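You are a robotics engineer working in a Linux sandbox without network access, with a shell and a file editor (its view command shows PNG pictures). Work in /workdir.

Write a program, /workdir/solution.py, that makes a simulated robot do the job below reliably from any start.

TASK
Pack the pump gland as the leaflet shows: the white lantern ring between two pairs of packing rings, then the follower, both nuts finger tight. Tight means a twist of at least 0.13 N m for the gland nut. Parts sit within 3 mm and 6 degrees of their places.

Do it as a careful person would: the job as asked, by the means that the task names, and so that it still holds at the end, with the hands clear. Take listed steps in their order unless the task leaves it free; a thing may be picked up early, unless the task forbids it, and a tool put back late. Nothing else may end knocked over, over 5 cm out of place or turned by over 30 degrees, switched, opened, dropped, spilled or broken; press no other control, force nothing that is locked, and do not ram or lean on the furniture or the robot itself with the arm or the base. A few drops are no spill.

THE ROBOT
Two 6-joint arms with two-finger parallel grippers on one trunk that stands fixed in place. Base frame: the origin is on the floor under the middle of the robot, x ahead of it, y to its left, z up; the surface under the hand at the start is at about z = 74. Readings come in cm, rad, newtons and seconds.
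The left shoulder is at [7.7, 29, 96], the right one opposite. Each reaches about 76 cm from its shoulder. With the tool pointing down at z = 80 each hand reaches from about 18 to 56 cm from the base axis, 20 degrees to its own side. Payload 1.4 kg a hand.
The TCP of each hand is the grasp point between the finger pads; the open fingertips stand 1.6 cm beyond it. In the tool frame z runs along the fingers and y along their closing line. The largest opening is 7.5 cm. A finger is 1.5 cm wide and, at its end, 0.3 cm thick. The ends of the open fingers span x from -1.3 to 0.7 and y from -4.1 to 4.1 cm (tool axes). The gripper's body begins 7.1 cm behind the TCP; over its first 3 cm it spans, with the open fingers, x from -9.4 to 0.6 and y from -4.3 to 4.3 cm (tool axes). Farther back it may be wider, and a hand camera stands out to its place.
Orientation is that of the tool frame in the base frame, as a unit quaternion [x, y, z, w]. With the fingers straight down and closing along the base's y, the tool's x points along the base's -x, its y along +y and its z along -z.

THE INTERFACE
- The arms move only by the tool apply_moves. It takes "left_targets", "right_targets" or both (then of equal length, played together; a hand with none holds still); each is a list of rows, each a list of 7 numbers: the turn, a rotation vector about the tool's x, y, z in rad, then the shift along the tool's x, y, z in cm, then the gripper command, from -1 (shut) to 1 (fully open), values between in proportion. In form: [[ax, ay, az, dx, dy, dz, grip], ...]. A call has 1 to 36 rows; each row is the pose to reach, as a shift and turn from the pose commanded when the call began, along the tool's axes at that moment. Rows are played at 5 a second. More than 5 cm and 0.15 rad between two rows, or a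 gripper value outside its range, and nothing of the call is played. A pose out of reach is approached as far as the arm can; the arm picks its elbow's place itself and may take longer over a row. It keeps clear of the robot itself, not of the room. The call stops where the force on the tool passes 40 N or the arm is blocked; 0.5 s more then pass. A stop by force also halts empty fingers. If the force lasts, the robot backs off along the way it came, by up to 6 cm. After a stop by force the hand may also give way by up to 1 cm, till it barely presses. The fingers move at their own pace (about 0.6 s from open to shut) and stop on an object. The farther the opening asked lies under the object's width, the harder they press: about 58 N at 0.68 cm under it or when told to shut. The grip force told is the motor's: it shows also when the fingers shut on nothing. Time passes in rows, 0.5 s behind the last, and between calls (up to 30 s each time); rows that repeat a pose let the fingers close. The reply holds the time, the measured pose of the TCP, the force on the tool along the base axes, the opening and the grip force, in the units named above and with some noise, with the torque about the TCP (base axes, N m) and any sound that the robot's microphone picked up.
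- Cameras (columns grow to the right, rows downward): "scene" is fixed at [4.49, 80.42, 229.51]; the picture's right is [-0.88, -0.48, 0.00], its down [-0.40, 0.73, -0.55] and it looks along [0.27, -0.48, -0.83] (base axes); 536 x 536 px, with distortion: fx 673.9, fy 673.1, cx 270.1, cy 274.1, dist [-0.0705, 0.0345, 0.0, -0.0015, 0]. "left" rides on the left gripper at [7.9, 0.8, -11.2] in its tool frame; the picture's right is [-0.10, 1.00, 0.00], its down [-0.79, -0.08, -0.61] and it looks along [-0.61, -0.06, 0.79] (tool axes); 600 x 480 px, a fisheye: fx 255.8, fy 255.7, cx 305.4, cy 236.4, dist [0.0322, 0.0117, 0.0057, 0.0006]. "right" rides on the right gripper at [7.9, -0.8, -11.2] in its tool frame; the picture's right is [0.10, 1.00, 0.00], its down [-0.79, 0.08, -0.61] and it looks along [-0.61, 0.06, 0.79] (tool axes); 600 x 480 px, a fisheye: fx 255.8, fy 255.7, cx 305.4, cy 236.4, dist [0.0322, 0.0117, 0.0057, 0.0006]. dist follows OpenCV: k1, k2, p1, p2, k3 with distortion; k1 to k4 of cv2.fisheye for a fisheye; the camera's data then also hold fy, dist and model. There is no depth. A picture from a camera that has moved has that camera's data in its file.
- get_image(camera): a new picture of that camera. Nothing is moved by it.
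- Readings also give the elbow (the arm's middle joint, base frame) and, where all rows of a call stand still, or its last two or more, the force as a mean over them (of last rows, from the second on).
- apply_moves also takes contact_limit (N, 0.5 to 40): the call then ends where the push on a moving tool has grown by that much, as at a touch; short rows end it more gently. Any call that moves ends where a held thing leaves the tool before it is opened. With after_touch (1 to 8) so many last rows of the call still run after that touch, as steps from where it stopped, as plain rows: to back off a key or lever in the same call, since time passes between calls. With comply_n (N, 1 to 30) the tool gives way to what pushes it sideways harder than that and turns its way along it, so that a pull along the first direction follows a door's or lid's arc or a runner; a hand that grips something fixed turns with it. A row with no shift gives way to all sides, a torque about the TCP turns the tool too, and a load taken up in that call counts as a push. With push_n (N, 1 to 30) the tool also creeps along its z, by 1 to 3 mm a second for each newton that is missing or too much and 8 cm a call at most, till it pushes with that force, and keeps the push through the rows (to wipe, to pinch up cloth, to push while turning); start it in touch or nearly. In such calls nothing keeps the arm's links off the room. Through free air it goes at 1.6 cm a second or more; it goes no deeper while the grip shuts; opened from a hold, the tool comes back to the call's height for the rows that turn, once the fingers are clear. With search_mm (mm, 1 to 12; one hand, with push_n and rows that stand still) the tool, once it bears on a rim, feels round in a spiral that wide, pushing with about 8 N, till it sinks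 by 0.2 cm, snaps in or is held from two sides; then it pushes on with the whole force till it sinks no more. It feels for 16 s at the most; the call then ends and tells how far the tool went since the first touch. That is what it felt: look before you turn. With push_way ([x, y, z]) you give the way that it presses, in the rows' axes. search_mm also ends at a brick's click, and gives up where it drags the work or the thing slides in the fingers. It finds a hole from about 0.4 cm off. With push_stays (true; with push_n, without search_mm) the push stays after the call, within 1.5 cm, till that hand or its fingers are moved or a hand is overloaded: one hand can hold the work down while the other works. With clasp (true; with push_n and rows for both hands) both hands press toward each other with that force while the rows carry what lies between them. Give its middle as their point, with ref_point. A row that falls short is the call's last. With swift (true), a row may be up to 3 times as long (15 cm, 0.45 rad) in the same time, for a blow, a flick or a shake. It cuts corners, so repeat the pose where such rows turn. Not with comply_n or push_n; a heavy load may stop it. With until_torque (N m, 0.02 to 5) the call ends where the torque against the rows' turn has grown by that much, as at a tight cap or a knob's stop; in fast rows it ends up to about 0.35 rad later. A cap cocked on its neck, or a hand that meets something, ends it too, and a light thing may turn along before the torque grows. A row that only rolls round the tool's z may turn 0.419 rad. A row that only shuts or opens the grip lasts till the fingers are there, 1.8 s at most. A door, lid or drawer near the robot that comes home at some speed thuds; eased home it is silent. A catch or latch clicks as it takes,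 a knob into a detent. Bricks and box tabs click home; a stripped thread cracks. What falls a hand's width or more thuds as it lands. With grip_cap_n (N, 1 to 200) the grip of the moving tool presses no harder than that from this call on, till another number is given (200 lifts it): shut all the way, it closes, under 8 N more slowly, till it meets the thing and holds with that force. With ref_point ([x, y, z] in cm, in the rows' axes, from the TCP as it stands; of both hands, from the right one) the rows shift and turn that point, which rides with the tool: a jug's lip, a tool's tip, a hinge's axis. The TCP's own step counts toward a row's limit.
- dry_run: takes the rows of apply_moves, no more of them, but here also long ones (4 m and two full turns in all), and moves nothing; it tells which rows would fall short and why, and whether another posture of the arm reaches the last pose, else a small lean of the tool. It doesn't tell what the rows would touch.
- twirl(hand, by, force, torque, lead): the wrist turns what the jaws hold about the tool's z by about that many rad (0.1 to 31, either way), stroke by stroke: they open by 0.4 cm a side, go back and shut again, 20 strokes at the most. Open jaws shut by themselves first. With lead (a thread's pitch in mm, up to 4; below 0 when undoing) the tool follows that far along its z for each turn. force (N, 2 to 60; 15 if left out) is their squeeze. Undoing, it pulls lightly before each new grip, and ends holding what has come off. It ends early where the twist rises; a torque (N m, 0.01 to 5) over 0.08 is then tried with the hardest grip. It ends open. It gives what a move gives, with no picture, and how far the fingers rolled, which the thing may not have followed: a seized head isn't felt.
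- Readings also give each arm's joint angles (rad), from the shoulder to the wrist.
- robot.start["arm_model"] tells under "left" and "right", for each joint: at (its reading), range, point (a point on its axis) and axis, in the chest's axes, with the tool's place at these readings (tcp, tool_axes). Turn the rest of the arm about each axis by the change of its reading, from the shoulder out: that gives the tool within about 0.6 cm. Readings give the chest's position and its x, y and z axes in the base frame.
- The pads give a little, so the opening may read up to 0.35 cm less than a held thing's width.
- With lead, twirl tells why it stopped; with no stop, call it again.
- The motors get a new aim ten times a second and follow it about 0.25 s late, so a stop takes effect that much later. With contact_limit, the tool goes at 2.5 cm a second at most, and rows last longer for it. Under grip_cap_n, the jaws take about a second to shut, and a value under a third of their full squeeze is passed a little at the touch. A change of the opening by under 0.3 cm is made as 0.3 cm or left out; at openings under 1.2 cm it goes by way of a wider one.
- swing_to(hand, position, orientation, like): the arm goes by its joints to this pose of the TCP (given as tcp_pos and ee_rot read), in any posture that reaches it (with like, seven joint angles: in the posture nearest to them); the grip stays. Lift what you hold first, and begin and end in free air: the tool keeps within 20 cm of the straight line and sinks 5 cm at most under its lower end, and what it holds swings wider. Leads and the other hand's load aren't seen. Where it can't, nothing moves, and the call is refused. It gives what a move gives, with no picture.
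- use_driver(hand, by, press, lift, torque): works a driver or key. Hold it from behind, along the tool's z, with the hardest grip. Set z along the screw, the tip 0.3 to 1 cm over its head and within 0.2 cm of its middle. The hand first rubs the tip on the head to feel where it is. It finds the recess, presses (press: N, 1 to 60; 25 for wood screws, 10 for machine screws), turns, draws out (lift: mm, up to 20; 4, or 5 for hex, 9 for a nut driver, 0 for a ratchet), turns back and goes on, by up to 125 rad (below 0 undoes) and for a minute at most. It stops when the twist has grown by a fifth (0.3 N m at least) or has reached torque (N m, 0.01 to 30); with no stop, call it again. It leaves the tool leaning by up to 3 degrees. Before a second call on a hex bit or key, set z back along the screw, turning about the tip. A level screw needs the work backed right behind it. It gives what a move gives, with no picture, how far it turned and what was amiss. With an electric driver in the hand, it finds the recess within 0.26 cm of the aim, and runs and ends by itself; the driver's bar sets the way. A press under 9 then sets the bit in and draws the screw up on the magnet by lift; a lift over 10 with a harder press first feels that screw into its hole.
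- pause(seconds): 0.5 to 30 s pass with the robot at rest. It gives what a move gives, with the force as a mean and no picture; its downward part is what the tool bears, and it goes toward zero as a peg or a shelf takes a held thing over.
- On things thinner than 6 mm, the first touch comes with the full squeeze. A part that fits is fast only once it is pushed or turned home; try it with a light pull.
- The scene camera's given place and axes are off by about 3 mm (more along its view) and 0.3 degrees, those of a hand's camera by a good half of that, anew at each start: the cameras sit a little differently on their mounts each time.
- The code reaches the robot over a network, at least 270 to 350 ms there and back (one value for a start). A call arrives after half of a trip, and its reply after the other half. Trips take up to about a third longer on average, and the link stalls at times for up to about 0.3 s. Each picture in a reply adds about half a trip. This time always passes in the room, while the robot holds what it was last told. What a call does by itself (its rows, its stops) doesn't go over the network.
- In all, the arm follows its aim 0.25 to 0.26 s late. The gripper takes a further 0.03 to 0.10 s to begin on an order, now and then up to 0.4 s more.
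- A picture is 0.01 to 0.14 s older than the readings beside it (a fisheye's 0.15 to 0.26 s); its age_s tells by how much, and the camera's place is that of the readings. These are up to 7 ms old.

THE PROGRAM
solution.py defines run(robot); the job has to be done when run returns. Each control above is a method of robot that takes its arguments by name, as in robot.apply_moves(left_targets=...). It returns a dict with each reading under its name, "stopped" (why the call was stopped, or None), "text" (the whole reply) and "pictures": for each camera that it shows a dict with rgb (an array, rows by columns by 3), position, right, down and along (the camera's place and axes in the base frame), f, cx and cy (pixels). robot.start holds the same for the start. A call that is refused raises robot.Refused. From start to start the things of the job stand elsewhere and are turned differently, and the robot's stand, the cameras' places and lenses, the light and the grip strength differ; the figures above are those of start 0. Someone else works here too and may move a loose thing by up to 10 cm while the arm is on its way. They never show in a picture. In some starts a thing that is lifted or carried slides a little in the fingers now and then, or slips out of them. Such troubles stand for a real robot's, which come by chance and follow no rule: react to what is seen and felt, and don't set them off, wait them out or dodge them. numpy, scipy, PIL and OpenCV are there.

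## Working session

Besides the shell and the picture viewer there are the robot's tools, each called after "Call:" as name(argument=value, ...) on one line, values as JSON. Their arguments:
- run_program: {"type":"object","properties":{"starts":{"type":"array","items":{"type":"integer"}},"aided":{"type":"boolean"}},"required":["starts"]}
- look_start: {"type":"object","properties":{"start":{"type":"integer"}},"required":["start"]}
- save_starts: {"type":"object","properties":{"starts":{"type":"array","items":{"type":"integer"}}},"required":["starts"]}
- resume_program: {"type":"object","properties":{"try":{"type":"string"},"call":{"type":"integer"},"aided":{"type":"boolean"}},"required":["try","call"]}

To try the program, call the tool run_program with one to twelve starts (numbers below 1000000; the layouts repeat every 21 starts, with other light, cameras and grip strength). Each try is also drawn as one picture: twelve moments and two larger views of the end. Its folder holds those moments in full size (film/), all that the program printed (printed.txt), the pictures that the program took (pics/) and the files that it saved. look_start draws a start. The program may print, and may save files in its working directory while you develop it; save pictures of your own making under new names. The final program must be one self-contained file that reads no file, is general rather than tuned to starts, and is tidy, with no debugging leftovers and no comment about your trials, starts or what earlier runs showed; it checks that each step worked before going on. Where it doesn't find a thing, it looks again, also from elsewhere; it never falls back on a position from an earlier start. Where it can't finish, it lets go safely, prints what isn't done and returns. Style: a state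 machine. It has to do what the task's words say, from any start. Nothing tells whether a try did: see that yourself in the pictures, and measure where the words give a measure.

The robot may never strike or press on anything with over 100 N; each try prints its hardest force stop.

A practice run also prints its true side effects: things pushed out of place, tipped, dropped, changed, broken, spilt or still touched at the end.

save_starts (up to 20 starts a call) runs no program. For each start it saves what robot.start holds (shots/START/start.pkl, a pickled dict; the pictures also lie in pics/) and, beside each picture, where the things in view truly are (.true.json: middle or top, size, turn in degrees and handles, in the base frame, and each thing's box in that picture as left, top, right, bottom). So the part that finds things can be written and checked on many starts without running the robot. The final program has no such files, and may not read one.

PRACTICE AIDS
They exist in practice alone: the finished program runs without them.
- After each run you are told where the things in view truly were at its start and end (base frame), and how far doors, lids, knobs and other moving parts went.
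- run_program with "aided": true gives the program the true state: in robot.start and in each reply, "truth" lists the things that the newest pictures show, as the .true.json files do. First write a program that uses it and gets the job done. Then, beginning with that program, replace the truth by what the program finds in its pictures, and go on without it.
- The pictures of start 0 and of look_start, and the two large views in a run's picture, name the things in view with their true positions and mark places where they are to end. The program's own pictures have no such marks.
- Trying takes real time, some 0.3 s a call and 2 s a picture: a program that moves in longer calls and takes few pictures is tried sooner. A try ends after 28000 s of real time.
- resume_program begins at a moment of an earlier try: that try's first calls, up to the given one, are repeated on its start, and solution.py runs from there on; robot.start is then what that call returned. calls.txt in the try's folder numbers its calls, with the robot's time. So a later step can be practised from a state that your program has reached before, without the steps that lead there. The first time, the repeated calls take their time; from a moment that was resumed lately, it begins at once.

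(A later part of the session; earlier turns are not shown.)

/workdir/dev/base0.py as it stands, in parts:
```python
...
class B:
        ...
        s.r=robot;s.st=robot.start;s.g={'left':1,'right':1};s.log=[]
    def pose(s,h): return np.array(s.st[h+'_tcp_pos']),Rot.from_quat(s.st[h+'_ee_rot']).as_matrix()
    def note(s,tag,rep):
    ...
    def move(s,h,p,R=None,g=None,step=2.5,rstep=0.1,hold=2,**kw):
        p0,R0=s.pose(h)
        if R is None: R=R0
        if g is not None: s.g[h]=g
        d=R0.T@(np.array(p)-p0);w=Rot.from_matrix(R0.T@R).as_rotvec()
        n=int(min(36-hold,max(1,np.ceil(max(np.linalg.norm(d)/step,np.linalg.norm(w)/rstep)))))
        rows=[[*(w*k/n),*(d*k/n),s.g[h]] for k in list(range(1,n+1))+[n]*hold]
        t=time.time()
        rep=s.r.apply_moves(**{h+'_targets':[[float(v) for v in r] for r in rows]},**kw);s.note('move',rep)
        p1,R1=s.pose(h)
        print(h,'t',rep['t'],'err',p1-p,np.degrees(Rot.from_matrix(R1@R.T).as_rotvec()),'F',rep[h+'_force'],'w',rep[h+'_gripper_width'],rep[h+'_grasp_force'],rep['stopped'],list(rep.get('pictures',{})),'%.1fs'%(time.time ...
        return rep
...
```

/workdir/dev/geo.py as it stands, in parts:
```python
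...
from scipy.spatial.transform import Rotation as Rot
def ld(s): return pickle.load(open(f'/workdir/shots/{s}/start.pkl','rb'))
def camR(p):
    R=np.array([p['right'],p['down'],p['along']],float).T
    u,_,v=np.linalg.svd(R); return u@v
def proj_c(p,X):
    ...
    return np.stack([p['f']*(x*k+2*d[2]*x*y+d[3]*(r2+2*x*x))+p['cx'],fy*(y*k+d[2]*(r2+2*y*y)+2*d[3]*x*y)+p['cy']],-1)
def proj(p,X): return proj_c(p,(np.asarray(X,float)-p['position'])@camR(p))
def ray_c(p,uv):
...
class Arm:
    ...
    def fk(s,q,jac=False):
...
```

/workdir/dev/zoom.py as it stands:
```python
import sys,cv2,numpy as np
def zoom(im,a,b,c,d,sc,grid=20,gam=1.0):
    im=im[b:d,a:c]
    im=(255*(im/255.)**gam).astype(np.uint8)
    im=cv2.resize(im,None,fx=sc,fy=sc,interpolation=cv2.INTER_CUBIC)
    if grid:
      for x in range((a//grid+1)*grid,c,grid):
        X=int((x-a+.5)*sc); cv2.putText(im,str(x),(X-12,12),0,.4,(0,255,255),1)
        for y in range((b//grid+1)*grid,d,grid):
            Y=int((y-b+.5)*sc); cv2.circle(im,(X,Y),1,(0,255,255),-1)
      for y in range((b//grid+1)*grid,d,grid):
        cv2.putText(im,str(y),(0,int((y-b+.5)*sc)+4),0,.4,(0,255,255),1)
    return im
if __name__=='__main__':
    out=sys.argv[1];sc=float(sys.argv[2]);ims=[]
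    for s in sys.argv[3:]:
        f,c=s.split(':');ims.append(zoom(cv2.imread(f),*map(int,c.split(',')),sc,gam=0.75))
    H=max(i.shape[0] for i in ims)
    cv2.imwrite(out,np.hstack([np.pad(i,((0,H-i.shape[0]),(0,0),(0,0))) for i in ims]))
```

View /workdir/tmp/m.jpg

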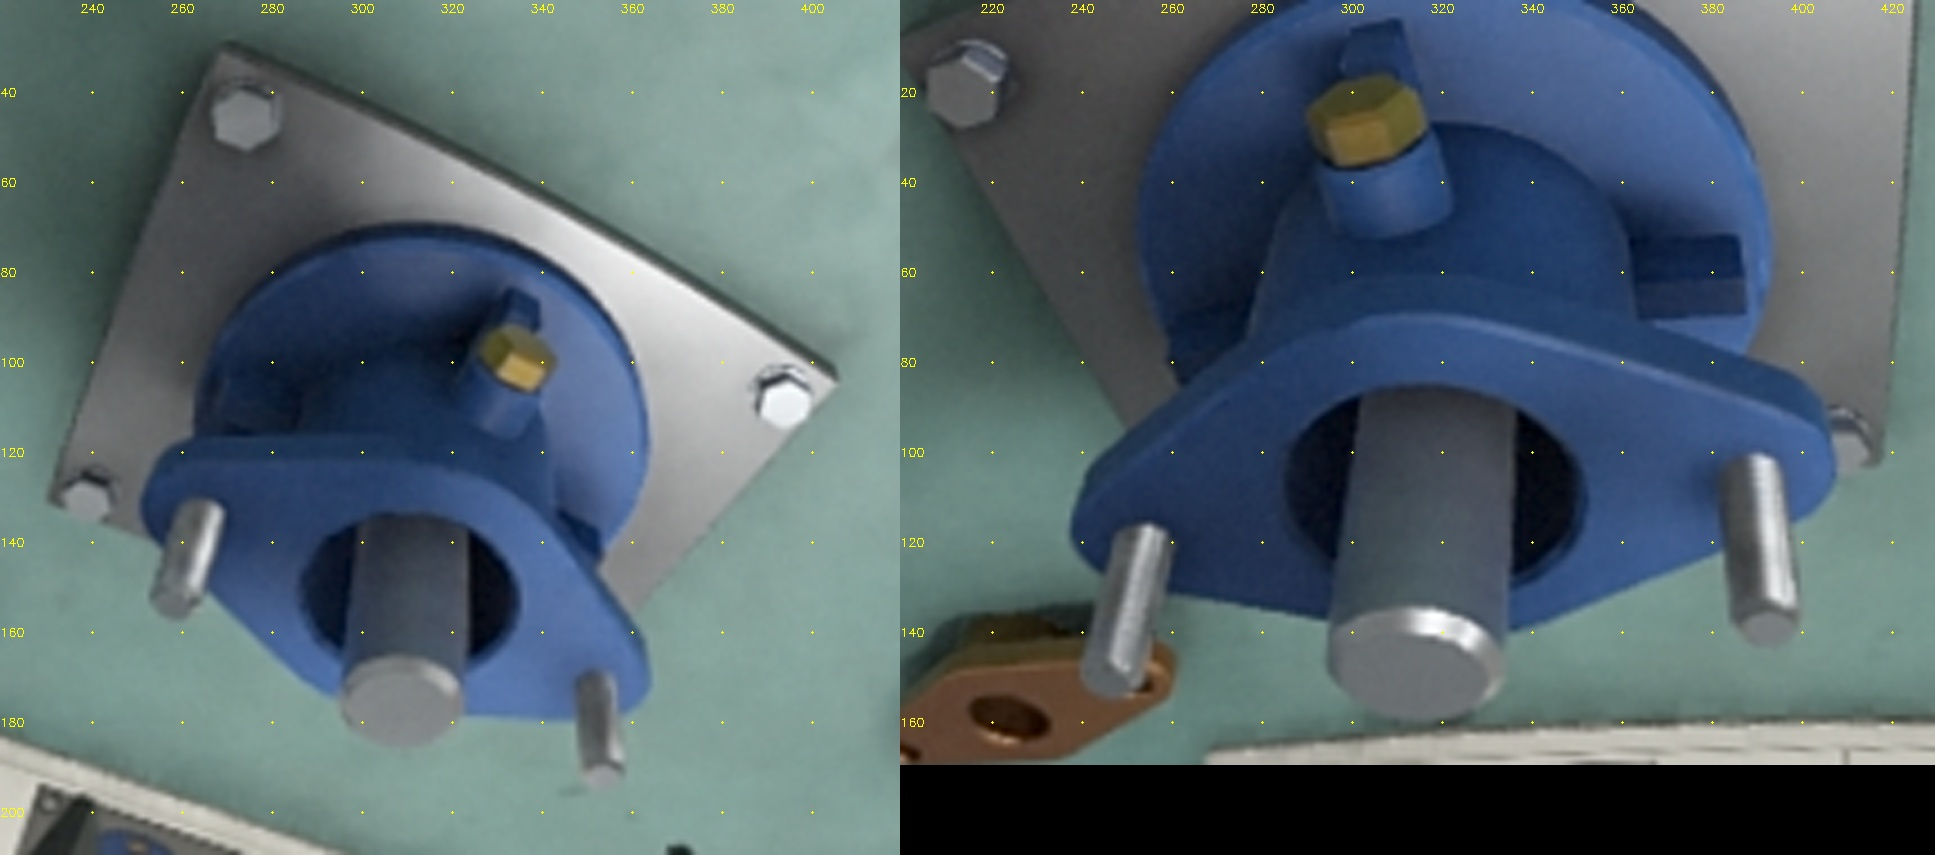

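```bash
cd /workdir; cd runs/003_start6/pics; python3 /workdir/dev/zoom.py /workdir/tmp/m.jpg 3.6 034_right.png:340,40,570,280 020_right.png:185,0,415,210; cd /workdir; cat > tmp/a.py <<'E'
import sys;sys.path.insert(0,'/workdir/dev')
from geo import *
np.set_printoptions(precision=3,suppress=True,linewidth=200)
st=ld(6);log=pickle.load(open('runs/003_start6/log.pkl','rb'))
A={h:Arm(st,h) for h in('left','right')}
for tag,r in log:
    if tag=='look':
        print(r['taken'] if isinstance(r['taken'],str) else r['taken'], r['text'][:100].replace('\n','|'))
        for h,p in r['pictures'].items():
            if h=='scene': continue
            R=Rot.from_quat(r[h+'_ee_rot']).as_matrix();P=np.array(r[h+'_tcp_pos'])
            pf,Rf=A[h].fk(r[h+'_joint angles'])
            print('   ',h,R.T@(p['position']-P),np.degrees(Rot.from_matrix(R.T@camR(p)).as_rotvec()),'fk',pf-P,np.degrees(Rot.from_matrix(Rf@R.T).as_rotvec()))
for s in range(0,20,4):
    st=ld(s)
    for h in('left','right'):
        p=st['pictures'][h];R=Rot.from_quat(st[h+'_ee_rot']).as_matrix();P=np.array(st[h+'_tcp_pos'])
        print(s,h,R.T@(p['position']-P),np.degrees(Rot.from_matrix(R.T@camR(p)).as_rotvec()),p['f'],p['fy'],p['cx'],p['cy'],p['dist'],p['rgb'].shape)
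E
python3 tmp/a.py
```

```text
 taken
    right [  7.944  -0.748 -11.202] [-30.504 -27.76   81.088] fk [-0.026  0.03  -0.014] [0.025 0.002 0.048]
 taken
    right [  7.948  -0.696 -11.199] [-30.456 -27.692  81.158] fk [-0.019  0.024 -0.06 ] [-0.035  0.119  0.009]
 taken
    right [  7.925  -0.679 -11.212] [-30.511 -27.774  81.112] fk [-0.027  0.066 -0.01 ] [0.014 0.044 0.018]
 taken
    right [  7.962  -0.701 -11.229] [-30.389 -27.769  81.114] fk [-0.044  0.009 -0.024] [-0.085  0.124 -0.024]
 taken
    right [  7.937  -0.727 -11.174] [-30.531 -27.8    81.058] fk [ 0.021  0.003 -0.033] [ 0.084 -0.048 -0.096]
 taken
    right [  7.915  -0.762 -11.286] [-30.601 -27.798  81.073] fk [0.01  0.004 0.015] [-0.041 -0.067  0.005]
 taken
    right [  7.938  -0.736 -11.178] [-30.6   -27.672  81.036] fk [0.025 0.023 0.028] [ 0.069 -0.1    0.061]
 taken
 taken
    right [  7.944  -0.713 -11.215] [-30.464 -27.78   81.104] fk [ 0.021 -0.029  0.012] [-0.056 -0.013 -0.027]
 taken
    right [  7.968  -0.756 -11.197] [-30.576 -27.756  81.009] fk [0.053 0.054 0.068] [-0.009 -0.176  0.198]
 taken
    left [  7.976   0.852 -11.26 ] [-28.47  -31.436  91.705] fk [-0.018 -0.017  0.018] [-0.029 -0.054 -0.047]
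 taken
    left [  7.928   0.827 -11.276] [-28.428 -31.496  91.645] fk [0.01  0.003 0.018] [-0.088 -0.055  0.049]
 taken
    left [  7.941   0.806 -11.273] [-28.415 -31.389  91.705] fk [ 0.015 -0.055  0.025] [-0.066 -0.042  0.018]
 taken
    left [  7.936   0.794 -11.295] [-28.448 -31.335  91.65 ] fk [0.071 0.007 0.104] [-0.073 -0.115  0.115]
 taken
0 left [  7.933   0.7   -11.255] [-28.39  -31.315  91.776] 255.8 255.7 305.4 236.4 [0.032 0.012 0.006 0.001] (480, 600, 3)
0 right [  7.906  -0.865 -11.204] [-30.543 -27.716  81.074] 255.8 255.7 305.4 236.4 [0.032 0.012 0.006 0.001] (480, 600, 3)
4 left [  7.977   0.696 -11.249] [-28.559 -31.394  91.723] 255.8 255.7 305.4 236.4 [0.032 0.012 0.006 0.001] (480, 600, 3)
4 right [  7.923  -0.856 -11.166] [-30.687 -27.818  81.079] 255.8 255.7 305.4 236.4 [0.032 0.012 0.006 0.001] (480, 600, 3)
8 left [  7.971   0.879 -11.243] [-28.396 -31.39   91.839] 255.8 255.7 305.4 236.4 [0.032 0.012 0.006 0.001] (480, 600, 3)
8 right [  7.994  -0.789 -11.218] [-30.497 -27.563  81.184] 255.8 255.7 305.4 236.4 [0.032 0.012 0.006 0.001] (480, 600, 3)
12 left [  7.955   0.659 -11.263] [-28.439 -31.331  91.749] 255.8 255.7 305.4 236.4 [0.032 0.012 0.006 0.001] (480, 600, 3)
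12 right [  7.885  -0.839 -11.222] [-30.436 -27.744  81.108] 255.8 255.7 305.4 236.4 [0.032 0.012 0.006 0.001] (480, 600, 3)
16 left [  7.96    0.858 -11.239] [-28.427 -31.377  91.8  ] 255.8 255.7 305.4 236.4 [0.032 0.012 0.006 0.001] (480, 600, 3)
16 right [  7.959  -0.748 -11.191] [-30.539 -27.685  81.21 ] 255.8 255.7 305.4 236.4 [0.032 0.012 0.006 0.001] (480, 600, 3)
```

View /workdir/tmp/m.jpg

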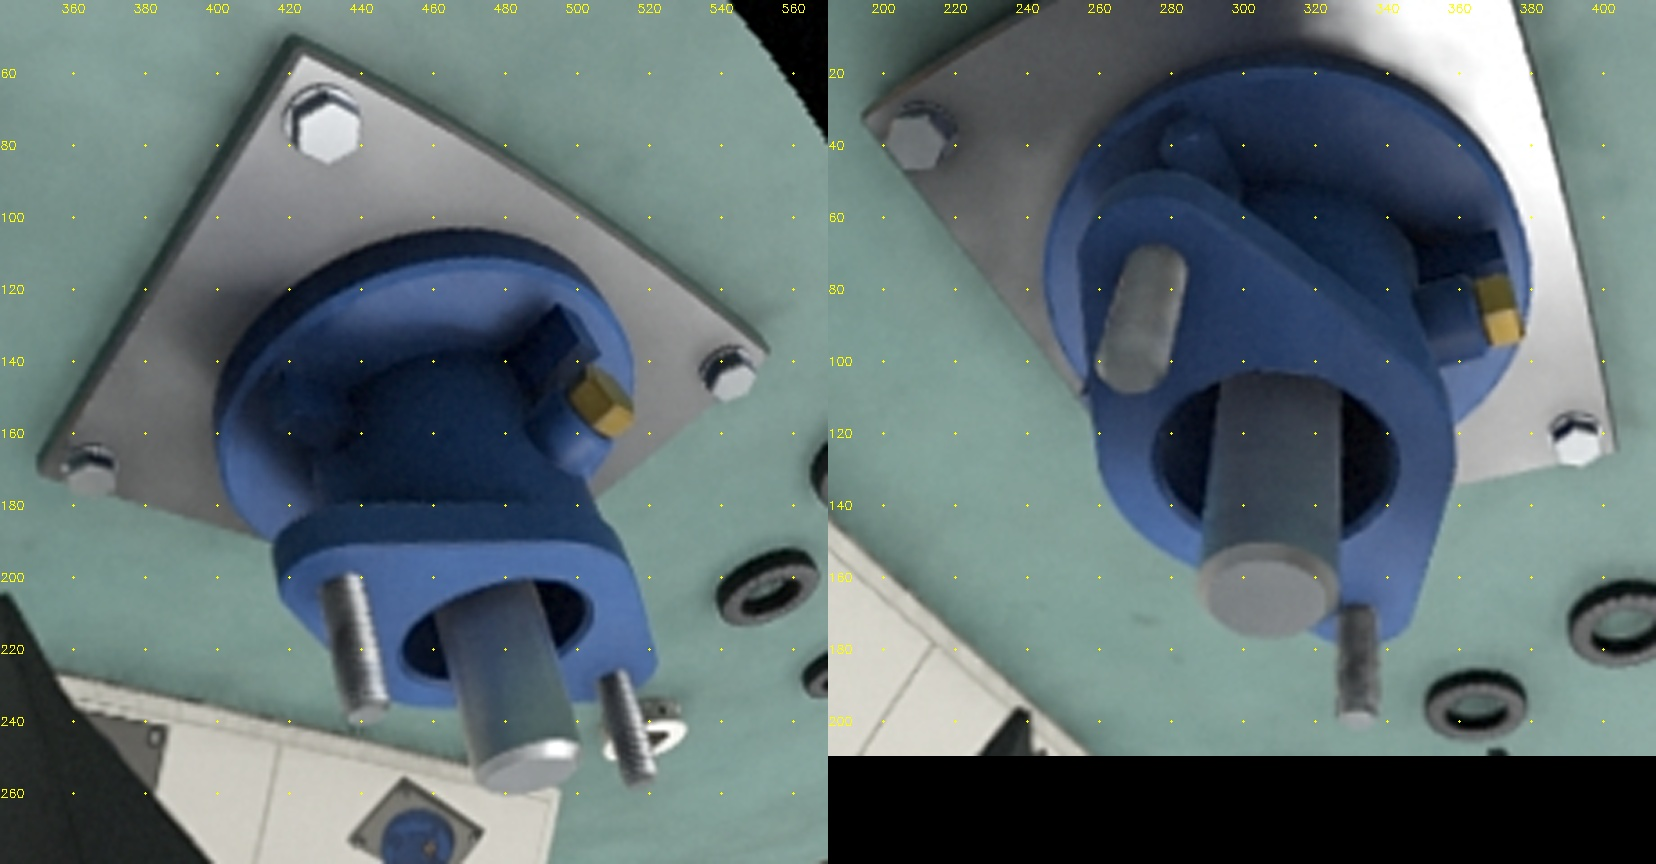

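```bash
cd /workdir; cat > tmp/ba.py <<'E'
import sys;sys.path.insert(0,'/workdir/dev')
from geo import *
import json
from scipy.optimize import least_squares
np.set_printoptions(precision=2,suppress=True,linewidth=200)
C={'009_right':dict(cmm=(268,32),cmp=(406,104),cpm=(230,131),bmm=(274,46),bmp=(393.5,108.5),bpm=(238.5,130),sh=(309,176.5),tm=(258.5,152.5),sm=(265,133.5),tp=(353.5,191.5),sp=(351.5,171.5),bo=(310.5,152.5)),
'024_right':dict(bmm=(214,20),bpp=(410,98),sh=(314.5,149),tm=(247,150.5),sm=(254,119),tp=(392.5,139),sp=(388,104),bo=(318,108)),
'034_right':dict(bmm=(431,77),bmp=(542,144.5),bpm=(365,172),cmm=(424,55),cmp=(553,137),cpm=(350,170),sh=(486.5,254),tm=(442.5,238.5),sm=(434.5,202),tp=(517.5,256),sp=(510,228),bo=(477,216),gmm=(421,49)),
'020_right':dict(bpm=(209.5,39.5),bmp=(392.5,122.5),cpm=(194,32),cmp=(403.5,124.5),sh=(307,165.5),tm=(269,101),sm=(275.5,76),tp=(331.5,198),sp=(331.5,171),bo=(309,128)),
'000_scene':dict(bmp=(232.7,310.6),bmm=(281.8,368.4),bpm=(339.4,335.3),sh=(286.1,281.1),tm=(304.7,301.3),tp=(269.2,265.1))}
P={k:json.load(open(f'runs/003_start6/pics/{k}.json')) for k in C}
def pts(m):
    cx,cy,cz,bx,by,bz,sy,fz,tz,hz=m;o={}
    for a,sx in(('m',-1),('p',1)):
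        for b,s in(('m',-1),('p',1)):
            o['c'+a+b]=(sx*cx,s*cy,cz);o['b'+a+b]=(sx*bx,s*by,bz);o['g'+a+b]=(sx*cx,s*cy,0)
        o['t'+a]=(0,sx*sy,tz);o['s'+a]=(0,sx*sy,fz)
    o['sh']=(0,0,hz);o['bo']=(0,0,fz);return o
def res(x):
    o=pts(x[:10]);r=[]
    for i,(k,c) in enumerate(C.items()):
        p=P[k];d=x[12+6*i:18+6*i]
        R=Rot.from_rotvec(d[3:]).as_matrix()@camR(p);t=np.array(p['position'])+d[:3]
        X=np.array([o[n] for n in c])+[x[10],x[11],74]
        r+=list((proj_c(p,(X-t)@R)-np.array(list(c.values()))).ravel())
        r+=list(d/([.3]*3+[.005]*3 if 'scene' in k else [3]*3+[.2]*3))
    return np.array(r)
s=least_squares(res,np.r_[7,8.5,.6,5.9,7.4,1.2,4.6,8,11,11.5,54,-10,np.zeros(30)])
print(s.x[:12],s.fun.std())
for i,k in enumerate(C):
    d=s.x[12+6*i:18+6*i];p=P[k];print(k,d[:3],np.degrees(d[3:]),'tcp',d[:3]+(Rot.from_rotvec(d[3:]).as_matrix()-np.eye(3))@(np.array(p['along'])*13.7))
E
python3 tmp/ba.py
```

```text
[ 6.84  8.41  0.86  5.76  7.29  1.52  4.79  8.27 11.17 11.66 54.   -9.81] 0.4775147946958632
009_right [-0.01  0.35  0.24] [-1.36  0.27  0.95] tcp [-0.13  0.35  0.08]
024_right [-0.19  0.34 -0.35] [-2.13 -0.69 -0.06] tcp [-0.15  0.18 -0.06]
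034_right [-0.19  0.13 -0.18] [-0.43 -0.38  0.92] tcp [-0.19  0.28 -0.12]
020_right [-0.05  0.36  0.13] [-1.7   0.26  0.55] tcp [-0.18  0.25 -0.23]
000_scene [ 0.   -0.01 -0.01] [ 0.    0.01 -0.04] tcp [ 0.01 -0.02 -0.01]
```

```bash
cd /workdir; mkdir -p src; cat > src/a_geom.py <<'E'
import cv2
import numpy as np
from scipy.spatial.transform import Rotation

# ------------------------------------------------------------------ geometry

UP = np.array([0.0, 0.0, 1.0])


def frame(shift=(0, 0, 0), turn=(0, 0, 0)):
    """A pose from a shift and a rotation vector."""
    pose = np.eye(4)
    pose[:3, :3] = Rotation.from_rotvec(np.array(turn, float)).as_matrix()
    pose[:3, 3] = shift
    return pose


def inverse(pose):
    return np.linalg.inv(pose)


def carry(pose, points):
    return np.asarray(points, float) @ pose[:3, :3].T + pose[:3, 3]


def turn_of(pose):
    return Rotation.from_matrix(pose[:3, :3]).as_rotvec()


def yaw_of(pose):
    return np.arctan2(pose[1, 0], pose[0, 0])


def wrap(angle, period=2 * np.pi):
    return (angle + period / 2) % period - period / 2


def unit(vectors):
    return vectors / (np.linalg.norm(vectors, axis=-1, keepdims=True) + 1e-12)


def shifted(pose, by):
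    return frame(by) @ pose


def turned(pose, point, turn):
    return frame(point, turn) @ frame(-np.asarray(point)) @ pose


class View:
    """One picture with its lens and the camera's pose as the robot reads it."""

    def __init__(self, picture):
        self.rgb = np.asarray(picture["rgb"], np.float32)
        axes = np.array([picture["right"], picture["down"], picture["along"]], float).T
        self.pose = frame(picture["position"], Rotation.from_matrix(axes).as_rotvec())
        self.focal = np.array([picture["f"], picture.get("fy", picture["f"])])
        self.centre = np.array([picture["cx"], picture["cy"]])
        self.dist = np.asarray(picture.get("dist", np.zeros(5)), float)
        self.fisheye = picture.get("model") == "fisheye"
        self.blocked = np.zeros(self.rgb.shape[:2], np.uint8)
        if self.fisheye:
            unlit = (cv2.blur(self.rgb.max(2), (5, 5)) < 8).astype(np.uint8)
            rows, columns = np.indices(unlit.shape)
            unlit[np.hypot(columns - self.centre[0], rows - self.centre[1]) < 1.1 * self.focal[0]] = 0
            self.blocked = cv2.dilate(unlit, np.ones((13, 13), np.uint8))

    def project(self, points):
        """Pixels of points given in the camera's frame."""
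        k, xy, z = self.dist, points[..., :2], points[..., 2:]
        if self.fisheye:
            r = np.linalg.norm(xy, axis=-1, keepdims=True) + 1e-9
            angle = np.minimum(np.arctan2(r, z), 1.6)
            a2 = angle ** 2
            flat = xy / r * angle * (1 + a2 * (k[0] + a2 * (k[1] + a2 * (k[2] + a2 * k[3]))))
        else:
            xy = np.clip(xy / np.maximum(z, 1e-3), -2, 2)
            r2 = (xy ** 2).sum(-1, keepdims=True)
            skew = k[[3, 2]]
            flat = xy * (1 + r2 * (k[0] + r2 * (k[1] + r2 * k[4])) + 2 * (xy @ skew)[..., None]) + r2 * skew
        return flat * self.focal + self.centre

    def sees(self, pixels):
        height, width = self.blocked.shape
        x, y = np.rint(pixels[..., 0]).astype(int), np.rint(pixels[..., 1]).astype(int)
        inside = (x > 2) & (y > 2) & (x < width - 3) & (y < height - 3)
        return inside & (self.blocked[y.clip(0, height - 1), x.clip(0, width - 1)] == 0)

    def sample(self, pixels):
        pixels = pixels.astype(np.float32)
        return cv2.remap(self.rgb, pixels[..., 0], pixels[..., 1], cv2.INTER_CUBIC,
                         borderMode=cv2.BORDER_REPLICATE)
E
cat > src/b_fit.py <<'E'


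# ------------------------------------------------- shapes and outline fitting

# Colour mixes that are higher inside an outline than outside it.
BLUE = (-0.5, -0.5, 1.0)
NOT_GREEN = (0.8, -1.0, 0.2)
WARM = (1.0, -0.5, -0.5)
DARK = (-0.2, -0.2, -0.2)
LIGHT = (0.2, 0.2, 0.2)
ANY = (0.0, 0.0, 0.0)


class Prism:
    """The hull of some discs (x, y, radius) between two heights, with rounded rims.

    outline, crease and hole are the colour mixes of its silhouette, of its near upper rim and
    of its holes; None leaves that edge out of the fit.
    """

    def __init__(self, discs, bottom, top, outline=None, crease=None, holes=(), hole=None,
                 rounding=0.0, foot=True, step=0.3):
        self.discs = np.array(discs, float)
        self.bottom, self.top, self.rounding, self.foot = bottom, top, rounding, foot
        self.outline, self.crease, self.holes, self.hole = outline, crease, holes, hole
        self.step = step
        angles = np.linspace(0, 2 * np.pi, 721) + 1e-4
        self.directions = np.c_[np.cos(angles), np.sin(angles)]
        self.support = self.farthest(self.directions)
        self.rim, self.normals = self.spread(self.support)
        self.walls = self.directions[:-1:20]
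        self.offsets = (self.support[:-1:20] * self.walls).sum(1) - 0.3 * rounding

    def farthest(self, directions):
        best = self.discs[np.argmax(directions @ self.discs[:, :2].T + self.discs[:, 2], 1)]
        return best[:, :2] + best[:, 2:] * directions

    def spread(self, loop):
        """Evenly spaced points of a closed loop, with their outward normals."""
        along = np.r_[0, np.cumsum(np.linalg.norm(np.diff(loop, axis=0), axis=1))]
        count = max(12, int(along[-1] / self.step))
        marks = (np.arange(count) + 0.5) * along[-1] / count
        points = np.c_[np.interp(marks, along, loop[:, 0]), np.interp(marks, along, loop[:, 1])]
        piece = np.searchsorted(along, marks)
        way = unit(loop[piece] - loop[piece - 1])
        return points, np.c_[way[:, 1], -way[:, 0]]

    def grazing(self, rim, normals, eye):
        """Where sight lines graze the wall, and whether the wall faces the eye there."""
        facing = ((eye[:2] - rim) * normals).sum(1)
        front = facing > 0
        height = np.where(front, self.bottom + self.rounding, self.top - self.rounding)
        out = unit(np.c_[normals * np.maximum(eye[2] - height, 0.1)[:, None], -facing])
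        return np.c_[rim - self.rounding * normals, height] + self.rounding * out, out, front

    def edges(self, eye):
        """(points, tangents, outward directions, colour mix) of each edge seen from the eye."""
        def level(points, normals, out, keep, mix):
            tangents = np.c_[-normals[:, 1], normals[:, 0], np.zeros(len(normals))]
            return points[keep], tangents[keep], out[keep], mix

        def near_rim(rim, normals, front, mix):
            points = np.c_[rim - 0.3 * self.rounding * normals, np.full(len(rim), self.top - 0.3 * self.rounding)]
            return level(points, normals, np.c_[normals, -np.ones(len(rim))], front, mix)

        found = []
        points, out, front = self.grazing(self.rim, self.normals, eye)
        if self.outline:
            found.append(level(points, self.normals, out, ~front | self.foot, self.outline))
            heights = np.arange(self.bottom + self.rounding + 0.1, self.top - self.rounding, self.step)
            facing = ((eye[:2] - self.support) * self.directions).sum(1) > 0
            for i in np.flatnonzero(facing[1:] != facing[:-1]):
                ones = np.ones((len(heights), 1))
                found.append((np.c_[ones * self.support[i], heights], ones * UP,
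                              ones * np.r_[self.directions[i], 0], self.outline))
        if self.crease:
            found.append(near_rim(self.rim, self.normals, front, self.crease))
        for x, y, radius in self.holes if self.hole else ():
            rim, normals = self.spread((x, y) + radius * self.directions)
            points, out, front = self.grazing(rim, -normals, eye)
            if self.crease:
                found.append(near_rim(rim, -normals, front, self.hole))
                found.append(level(points, -normals, out, ~front, self.hole))
                continue
            for height, keep in ((self.top - 0.5 * self.rounding, front), (self.bottom + 0.5 * self.rounding, ~front)):
                share = (height - points[:, 2:]) / (eye[2] - points[:, 2:])
                mouth = points[:, :2] + share * (eye[:2] - points[:, :2])
                keep = keep & (np.linalg.norm(mouth - (x, y), axis=1) < radius)
                found.append(level(points, -normals, out, keep, self.hole))
        return found

    def hides(self, points, eye, margin):
        """Whether the sight lines from the points to the eye pass through the prism."""
        planes = np.r_[np.c_[self.walls, np.zeros(len(self.walls))], [UP, -UP]]
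        room = np.r_[self.offsets, self.top, -self.bottom] + margin - points @ planes.T
        rate = (eye - points) @ planes.T
        share = room / np.where(np.abs(rate) < 1e-9, 1e-9, rate)
        enter = np.where(rate < 0, share, 0).max(1)
        leave = np.where(rate >= 0, share, 1).min(1)
        return np.maximum(enter, 0.02) < leave


def visible_edges(view, shape, pose, screens=()):
    """The edge points of a shape at a pose (camera frame) that nothing hides."""
    eye = inverse(pose)[:3, 3]
    parts = [(p, t, o, np.tile(mix, (len(p), 1)), np.full(len(p), i))
             for i, prism in enumerate(shape) for p, t, o, mix in prism.edges(eye)]
    points, tangents, outs, mixes, owner = (np.concatenate(column) for column in zip(*parts))
    pixels = view.project(carry(pose, points))
    keep = view.sees(pixels)
    for i, prism in enumerate(shape):
        keep &= (owner == i) | ~prism.hides(points, eye, 0.03)
    for other, other_pose in screens:
        relative = inverse(other_pose) @ pose
        for prism in other:
            keep &= ~prism.hides(carry(relative, points), carry(relative, eye), 0.15)
    along = unit(view.project(carry(pose, points + 0.02 * tangents)) - pixels)
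    across = np.c_[along[:, 1], -along[:, 0]]
    outward = view.project(carry(pose, points + 0.02 * outs)) - pixels
    across *= np.sign((across * outward).sum(1))[:, None]
    return points[keep], pixels[keep], across[keep], mixes[keep]


def edge_strength(view, pixels, across, mixes, reach):
    """How strongly the picture steps at each half pixel across the edge points."""
    offsets = np.arange(-reach - 1, reach + 1.1, 0.5)
    line = pixels[:, None] + offsets[:, None] * across[:, None]
    aside = 0.8 * across[:, None, ::-1] * (1, -1)
    colours = (view.sample(line - aside) + view.sample(line) + view.sample(line + aside)) / 3
    steps = colours[:, :-4] - colours[:, 4:]
    strength = np.where(mixes.any(1)[:, None], (steps * mixes[:, None]).sum(2), 0.3 * np.linalg.norm(steps, axis=2))
    return offsets[2:-2], np.maximum(strength, 0) * view.sees(line[:, 2:-2])


def match_edges(view, pixels, across, mixes, reach):
    """The picture's edge near each point: its offset in pixels and a weight."""
    offsets, strength = edge_strength(view, pixels, across, mixes, reach)
    middle = strength[:, 1:-1]
    peaks = (middle >= strength[:, :-2]) & (middle > strength[:, 2:])
    merit = peaks * np.sqrt(middle) * np.exp(-0.5 * (offsets[1:-1] / (0.8 * reach)) ** 2)
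    rows, best = np.arange(len(pixels)), merit.argmax(1) + 1
    before, at, after = (strength[rows, best + i] for i in (-1, 0, 1))
    fine = np.clip(0.5 * (before - after) / np.minimum(before - 2 * at + after, -1e-6), -1, 1)
    return offsets[best] + 0.5 * fine, (merit.max(1) > 0) * np.clip((at - 2.5) / 8, 0, 1)


def edge_slopes(view, pose, points, across):
    """Pixels across each edge for a small shift and turn of the shape in its own frame."""
    base = view.project(carry(pose, points))
    slope = np.stack([((view.project(carry(pose, points + 1e-3 * axis)) - base) * across).sum(1)
                      for axis in np.eye(3)], 1) / 1e-3
    return np.c_[slope, np.cross(points, slope)]


def fit_shape(view, shape, guess, doubt, reaches=(6, 4, 3, 2, 2), screens=(), start=None):
    """Fits a shape's edges to the picture; poses are in the camera's frame.

    doubt holds the guess's standard errors: shifts in cm, then turns in rad, in the shape's frame.
    Gives the pose and the share of the visible edge points that the picture bears out.
    """
    pose = guess if start is None else start
    prior = np.diag(1 / np.square(doubt))
    for reach in reaches:
        points, pixels, across, mixes = visible_edges(view, shape, pose, screens)
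        if len(points) < 8:
            return guess, 0.0
        offsets, weights = match_edges(view, pixels, across, mixes, reach)
        slopes = edge_slopes(view, pose, points, across)
        drift = inverse(guess) @ pose
        drift = np.r_[drift[:3, 3], turn_of(drift)]
        step = np.zeros(6)
        for scale in (0.6 * reach, 0.4 * reach, 0.25 * reach, 0.2 * reach):
            trust = weights / (1 + ((offsets - slopes @ step) / scale) ** 2) / max(1.0, 0.4 * reach) ** 2
            step = np.linalg.solve(slopes.T @ (trust[:, None] * slopes) + prior,
                                   slopes.T @ (trust * offsets) - prior @ drift)
        pose = pose @ frame(step[:3], step[3:])
    return pose, float(np.mean((weights > 0.2) & (np.abs(offsets - slopes @ step) < 0.9)))
E
cat > dev/lib.py <<'E'
import glob,json,pickle,sys,os
for _f in sorted(glob.glob('/workdir/src/*.py')): exec(compile(open(_f).read(),_f,'exec'))
np.set_printoptions(precision=2,suppress=True,linewidth=200)
def ld(s): return pickle.load(open(f'/workdir/shots/{s}/start.pkl','rb'))
def loadpic(f):
    p=json.load(open(f+'.json'));p['rgb']=cv2.imread(f+'.png')[...,::-1];return p
def draw(view,items,sc=4,pad=12,box=None,gam=0.75):
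    P=[visible_edges(view,it[0],it[1],it[2] if len(it)>2 else ())[1] for it in items]
    A=np.concatenate(P);h,w=view.rgb.shape[:2]
    if box is None:
        a,b=np.maximum(A.min(0)-pad,0).astype(int);c,d=np.minimum(A.max(0)+pad,(w,h)).astype(int)
    else: a,b,c,d=box
    im=(255*(view.rgb[b:d,a:c,::-1]/255)**gam).astype(np.uint8)
    im=cv2.resize(im,None,fx=sc,fy=sc,interpolation=cv2.INTER_CUBIC)
    for p,col in zip(P,[(0,255,255),(0,0,255),(255,0,255),(0,255,0)]*5):
        for u in p: cv2.circle(im,tuple(np.rint((u-(a,b)+.5)*sc*16-8).astype(int)),16,col,-1,cv2.LINE_AA,4)
    return im
def tile(ims,cols,out,labels=None):
    H=max(i.shape[0] for i in ims);W=max(i.shape[1] for i in ims)
    ims=[np.pad(i,((0,H-i.shape[0]),(0,W-i.shape[1]),(0,0))) for i in ims]
    if labels:
        for i,l in zip(ims,labels): cv2.putText(i,str(l),(4,16),0,.55,(0,255,255),1)
    while len(ims)%cols: ims.append(np.zeros_like(ims[0]))
    cv2.imwrite(out,np.vstack([np.hstack(ims[i:i+cols]) for i in range(0,len(ims),cols)]),[cv2.IMWRITE_JPEG_QUALITY,90] if out.endswith('jpg') else [])
E
cat > tmp/pm.py <<'E'
import sys;sys.path.insert(0,'/workdir/dev')
from lib import *
import time
M=dict(px=6.9,py=8.45,pz=0.86,dr=6.0,dz=2.0,br=3.2,fr=3.5,er=1.3,sy=4.8,f0=7.2,fz=8.27,bore=2.4,sr=1.2,hz=11.66,tr=0.5,tz=11.17,ey=4.8)
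def pump(m):
    g=type('m',(),m);c=0.0
    return [Prism([(a*g.px,b*g.py,0) for a in(-1,1) for b in(-1,1)],0,g.pz,NOT_GREEN,step=0.8),
      Prism([(0,0,g.dr)],g.pz,g.dz,BLUE,rounding=0.1,step=0.5),
      Prism([(0,0,g.br)],g.dz,g.f0),
      Prism([(0,0,g.fr),(0,g.ey,g.er),(0,-g.ey,g.er)],g.f0,g.fz,BLUE,BLUE,[(0,0,g.bore)],BLUE,rounding=0.08,foot=False),
      Prism([(0,0,g.sr)],g.fz-2,g.hz,ANY,rounding=0.2,foot=False,step=0.2),
      Prism([(0,g.sy,g.tr)],g.fz,g.tz,ANY,rounding=0.12,step=0.2),Prism([(0,-g.sy,g.tr)],g.fz,g.tz,ANY,rounding=0.12,step=0.2),
      Prism([(-5,0,0.8),(-3,0,0.8)],g.dz,5.5)]
if __name__=='__main__':
  S=pump(M);ims=[]
  for n in ['005_right','009_right','024_right','020_right','034_right','050_left']:
    v=View(loadpic('runs/003_start6/pics/'+n));W=frame((54,-9.81,74));g=inverse(v.pose)@W
    t=time.time();T,q=fit_shape(v,S,g,[1,1,1,.06,.06,.06],(16,12,8,6,4,3,2,2))
    E=W@inverse(T)@inverse(v.pose);print(n,q,np.degrees(turn_of(E)),carry(E,v.pose[:3,3])-v.pose[:3,3],time.time()-t)
    ims.append(draw(v,[(S,T)],3))
  tile(ims,3,'tmp/m.jpg')
E
python3 tmp/pm.py
```

```text
005_right 0.727027027027027 [-1.18  0.52  1.31] [0.17 0.33 0.32] 0.05169796943664551
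009_right 0.6991869918699187 [-1.35  0.21  0.98] [-0.09  0.34  0.2 ] 0.0527806282043457
024_right 0.691131498470948 [-1.89  0.32  0.28] [-0.07  0.29 -0.12] 0.04530525207519531
020_right 0.6647887323943662 [-1.55 -0.04  0.84] [-0.05  0.34 -0.02] 0.0446162223815918
034_right 0.6311475409836066 [-1.43  0.52  0.54] [-0.17  0.35  0.28] 0.05582237243652344
050_left 0.7161290322580646 [ 0.61  1.2  -0.86] [ 0.63  0.71 -0.24] 0.04569244384765625
```

View /workdir/tmp/m.jpg

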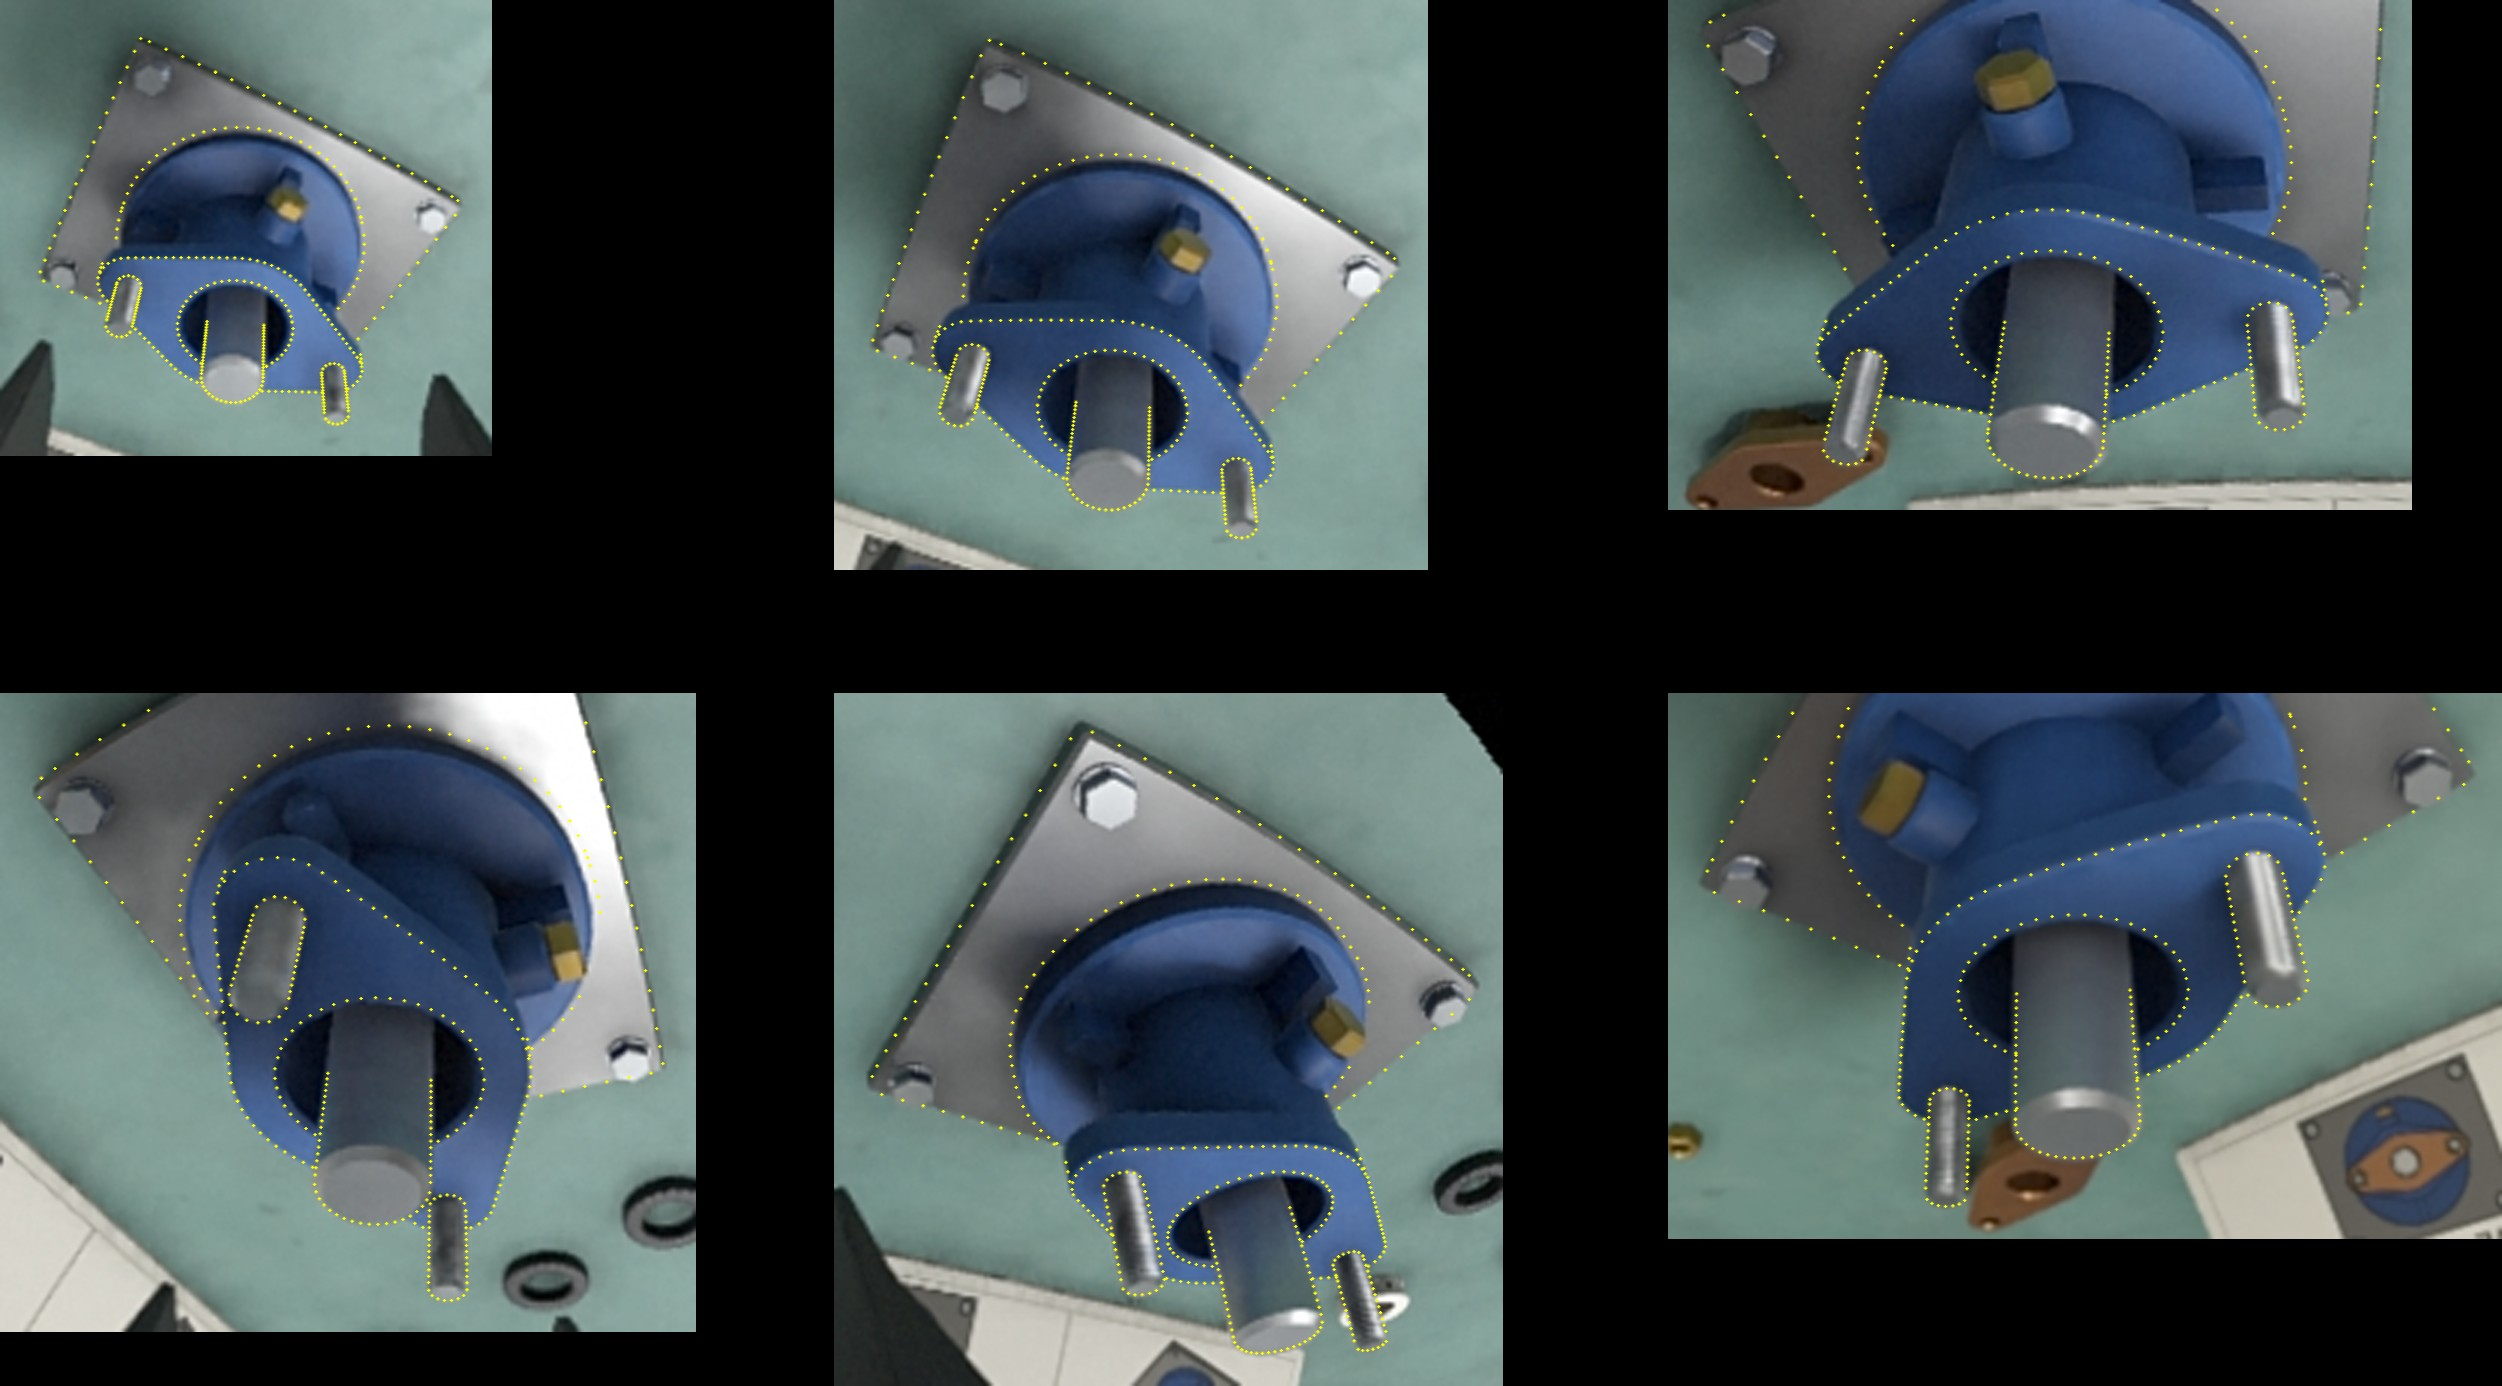

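```bash
cd /workdir; cat > src/c_kin.py <<'E'


# ---------------------------------------------------------------- kinematics

JOINTS = [0, 1, 3, 4, 5, 6]


def hand_pose(point, heading, lean):
    """The tool with its fingers down and leaning toward the heading, closing level across it."""
    return frame(point, heading * UP) @ frame(turn=(0, np.pi - lean, 0))


class Chain:
    """Forward and inverse kinematics of one arm."""

    def __init__(self, model, chest):
        self.home = np.array(model["at"])[JOINTS]
        self.low, self.high = np.array(model["range"])[JOINTS].T
        self.points = carry(chest, model["point"])[JOINTS]
        self.axes = unit(np.array(model["axis"])[JOINTS] @ chest[:3, :3].T)
        self.cross = [np.cross(np.eye(3), axis) for axis in self.axes]
        self.tool = chest @ frame(model["tcp"], Rotation.from_matrix(np.array(model["tool_axes"]).T).as_rotvec())

    def forward(self, angles):
        """The tool's pose and its Jacobian."""
        turn, shift, axes, points = np.eye(3), np.zeros(3), [], []
        for angle, axis, point, cross in zip(angles - self.home, self.axes, self.points, self.cross):
            axes.append(turn @ axis)
            points.append(turn @ point + shift)
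            turn = turn @ (np.eye(3) + np.sin(angle) * cross + (1 - np.cos(angle)) * cross @ cross)
            shift = points[-1] - turn @ point
        pose = np.eye(4)
        pose[:3, :3], pose[:3, 3] = turn, shift
        pose = pose @ self.tool
        return pose, np.c_[np.cross(axes, pose[:3, 3] - np.array(points)), axes].T

    def solve(self, target, seed=None):
        """Joint angles for a pose, and how far (about cm) they miss it."""
        angles = np.array(self.home if seed is None else seed)
        weights = np.array([1, 1, 1, 20, 20, 20])
        for _ in range(40):
            pose, jacobian = self.forward(angles)
            error = weights * np.r_[target[:3, 3] - pose[:3, 3], turn_of(target @ inverse(pose))]
            if np.linalg.norm(error) < 1e-3:
                break
            jacobian = jacobian * weights[:, None]
            step = jacobian.T @ np.linalg.solve(jacobian @ jacobian.T + 0.3 * np.eye(6), error)
            angles = np.clip(angles + step / max(1, np.abs(step).max() / 0.4), self.low, self.high)
        return angles, np.linalg.norm(error)
E
cat > dev/xb.py <<'E'

import pickle,time
np.set_printoptions(precision=2,suppress=True,linewidth=200)
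D=np.radians
class B:
    def __init__(s,robot):
        s.r=robot;s.st=robot.start;s.g={'left':1,'right':1};s.log=[]
        ch=frame(s.st['chest position'])
        s.ch={h:Chain(s.st['arm_model'][h],ch) for h in s.g}
        s.cmd={h:s.pose(h) for h in s.g}
    def pose(s,h): return frame(s.st[h+'_tcp_pos'],Rotation.from_quat(s.st[h+'_ee_rot']).as_rotvec())
    def q(s,h): return np.array(s.st[h+'_joint angles'])[JOINTS]
    def play(s,h,poses,tag='',**kw):
        rows=[]
        for P in poses:
            d=inverse(s.cmd[h])@P;rows.append([float(v) for v in (*turn_of(d),*d[:3,3],s.g[h])])
        rep=s.r.apply_moves(**{h+'_targets':rows},**kw);s.st=rep;s.cmd[h]=poses[-1]
        s.log.append(dict(tag=tag,h=h,cmd=poses[-1],qc=s.ch[h].solve(poses[-1],s.q(h))[0],rep=rep))
        if rep['stopped']: print('STOP',rep['text'])
        return rep
    def move(s,h,P,g=None,step=2.5,rstep=0.1,hold=1,**kw):
        if g is not None: s.g[h]=g
        d=inverse(s.cmd[h])@P;w=turn_of(d)
        n=int(min(36-hold,max(1,np.ceil(max(np.linalg.norm(d[:3,3])/step,np.linalg.norm(w)/rstep)))))
        return s.play(h,[s.cmd[h]@frame(d[:3,3]*k/n,w*k/n) for k in list(range(1,n+1))+[n]*hold],**kw)
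    def look(s,c,tag='look'):
        rep=s.r.get_image(camera=c);s.log.append(dict(tag=tag,h=c,rep={**s.st,**rep}));return rep['pictures'][c]
    def save(s): pickle.dump(s.log,open('log.pkl','wb'))
E
cat src/a_geom.py src/c_kin.py dev/xb.py > solution.py; cat >> solution.py <<'E'
def run(robot):
    b=B(robot)
    try:
        b.move('left',hand_pose([28,35,100],0,0))
        for h,P in (('right',hand_pose([54,-6,91],D(25),D(25))),('left',hand_pose([54,-10,91],D(-40),D(42)))):
            if h=='left':
                b.move('right',hand_pose([35,-35,98],0,0))
            b.move(h,P)
            q0=b.ch[h].solve(P,b.q(h))[0];sc=np.array([1,1,1,2,2,2])*0.003
            for k in list(range(1,9))+list(range(7,-9,-1))+list(range(-7,5)):
                b.play(h,[b.ch[h].forward(q0+k*sc)[0]],tag='hys')
                if k in(8,-8,0): b.look(h)
        b.move('left',hand_pose([45,15,90],D(-30),D(30)))
        T={t['name']+str(i):t for i,t in enumerate(robot.start['truth'])}
        for k,t in T.items():
            c=np.array(t['centre']);h='left' if c[1]>-12 else 'right'
            if k[-1] in '134': continue
            s=np.array([6,30 if h=='left' else -30]);hd=np.arctan2(*(c[:2]-s)[::-1]);far=np.linalg.norm(c[:2]-s)>54
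            for dz,dy,ln in((9,0,35 if far else 20),(4.5,-.3,38 if far else 22),(3.2,0.3,38 if far else 30)):
                b.move(h,hand_pose(c+[0,0,dz],hd+dy,D(ln)));b.look(h,k)
            b.move(h,hand_pose(c+[-3,0,12],hd,D(35)))
        b.move('left',hand_pose([34,10,94],D(-85),D(35)))
        for yaw,g in ((0,1),(0,-1),(45,0)):
            b.move('right',hand_pose([34,-8,92],D(yaw),D(0)),g=g,hold=4);b.look('left','fing');b.look('right','fing');b.look('scene','fing')
    finally: b.save()
E
```

```text
(no output)
```

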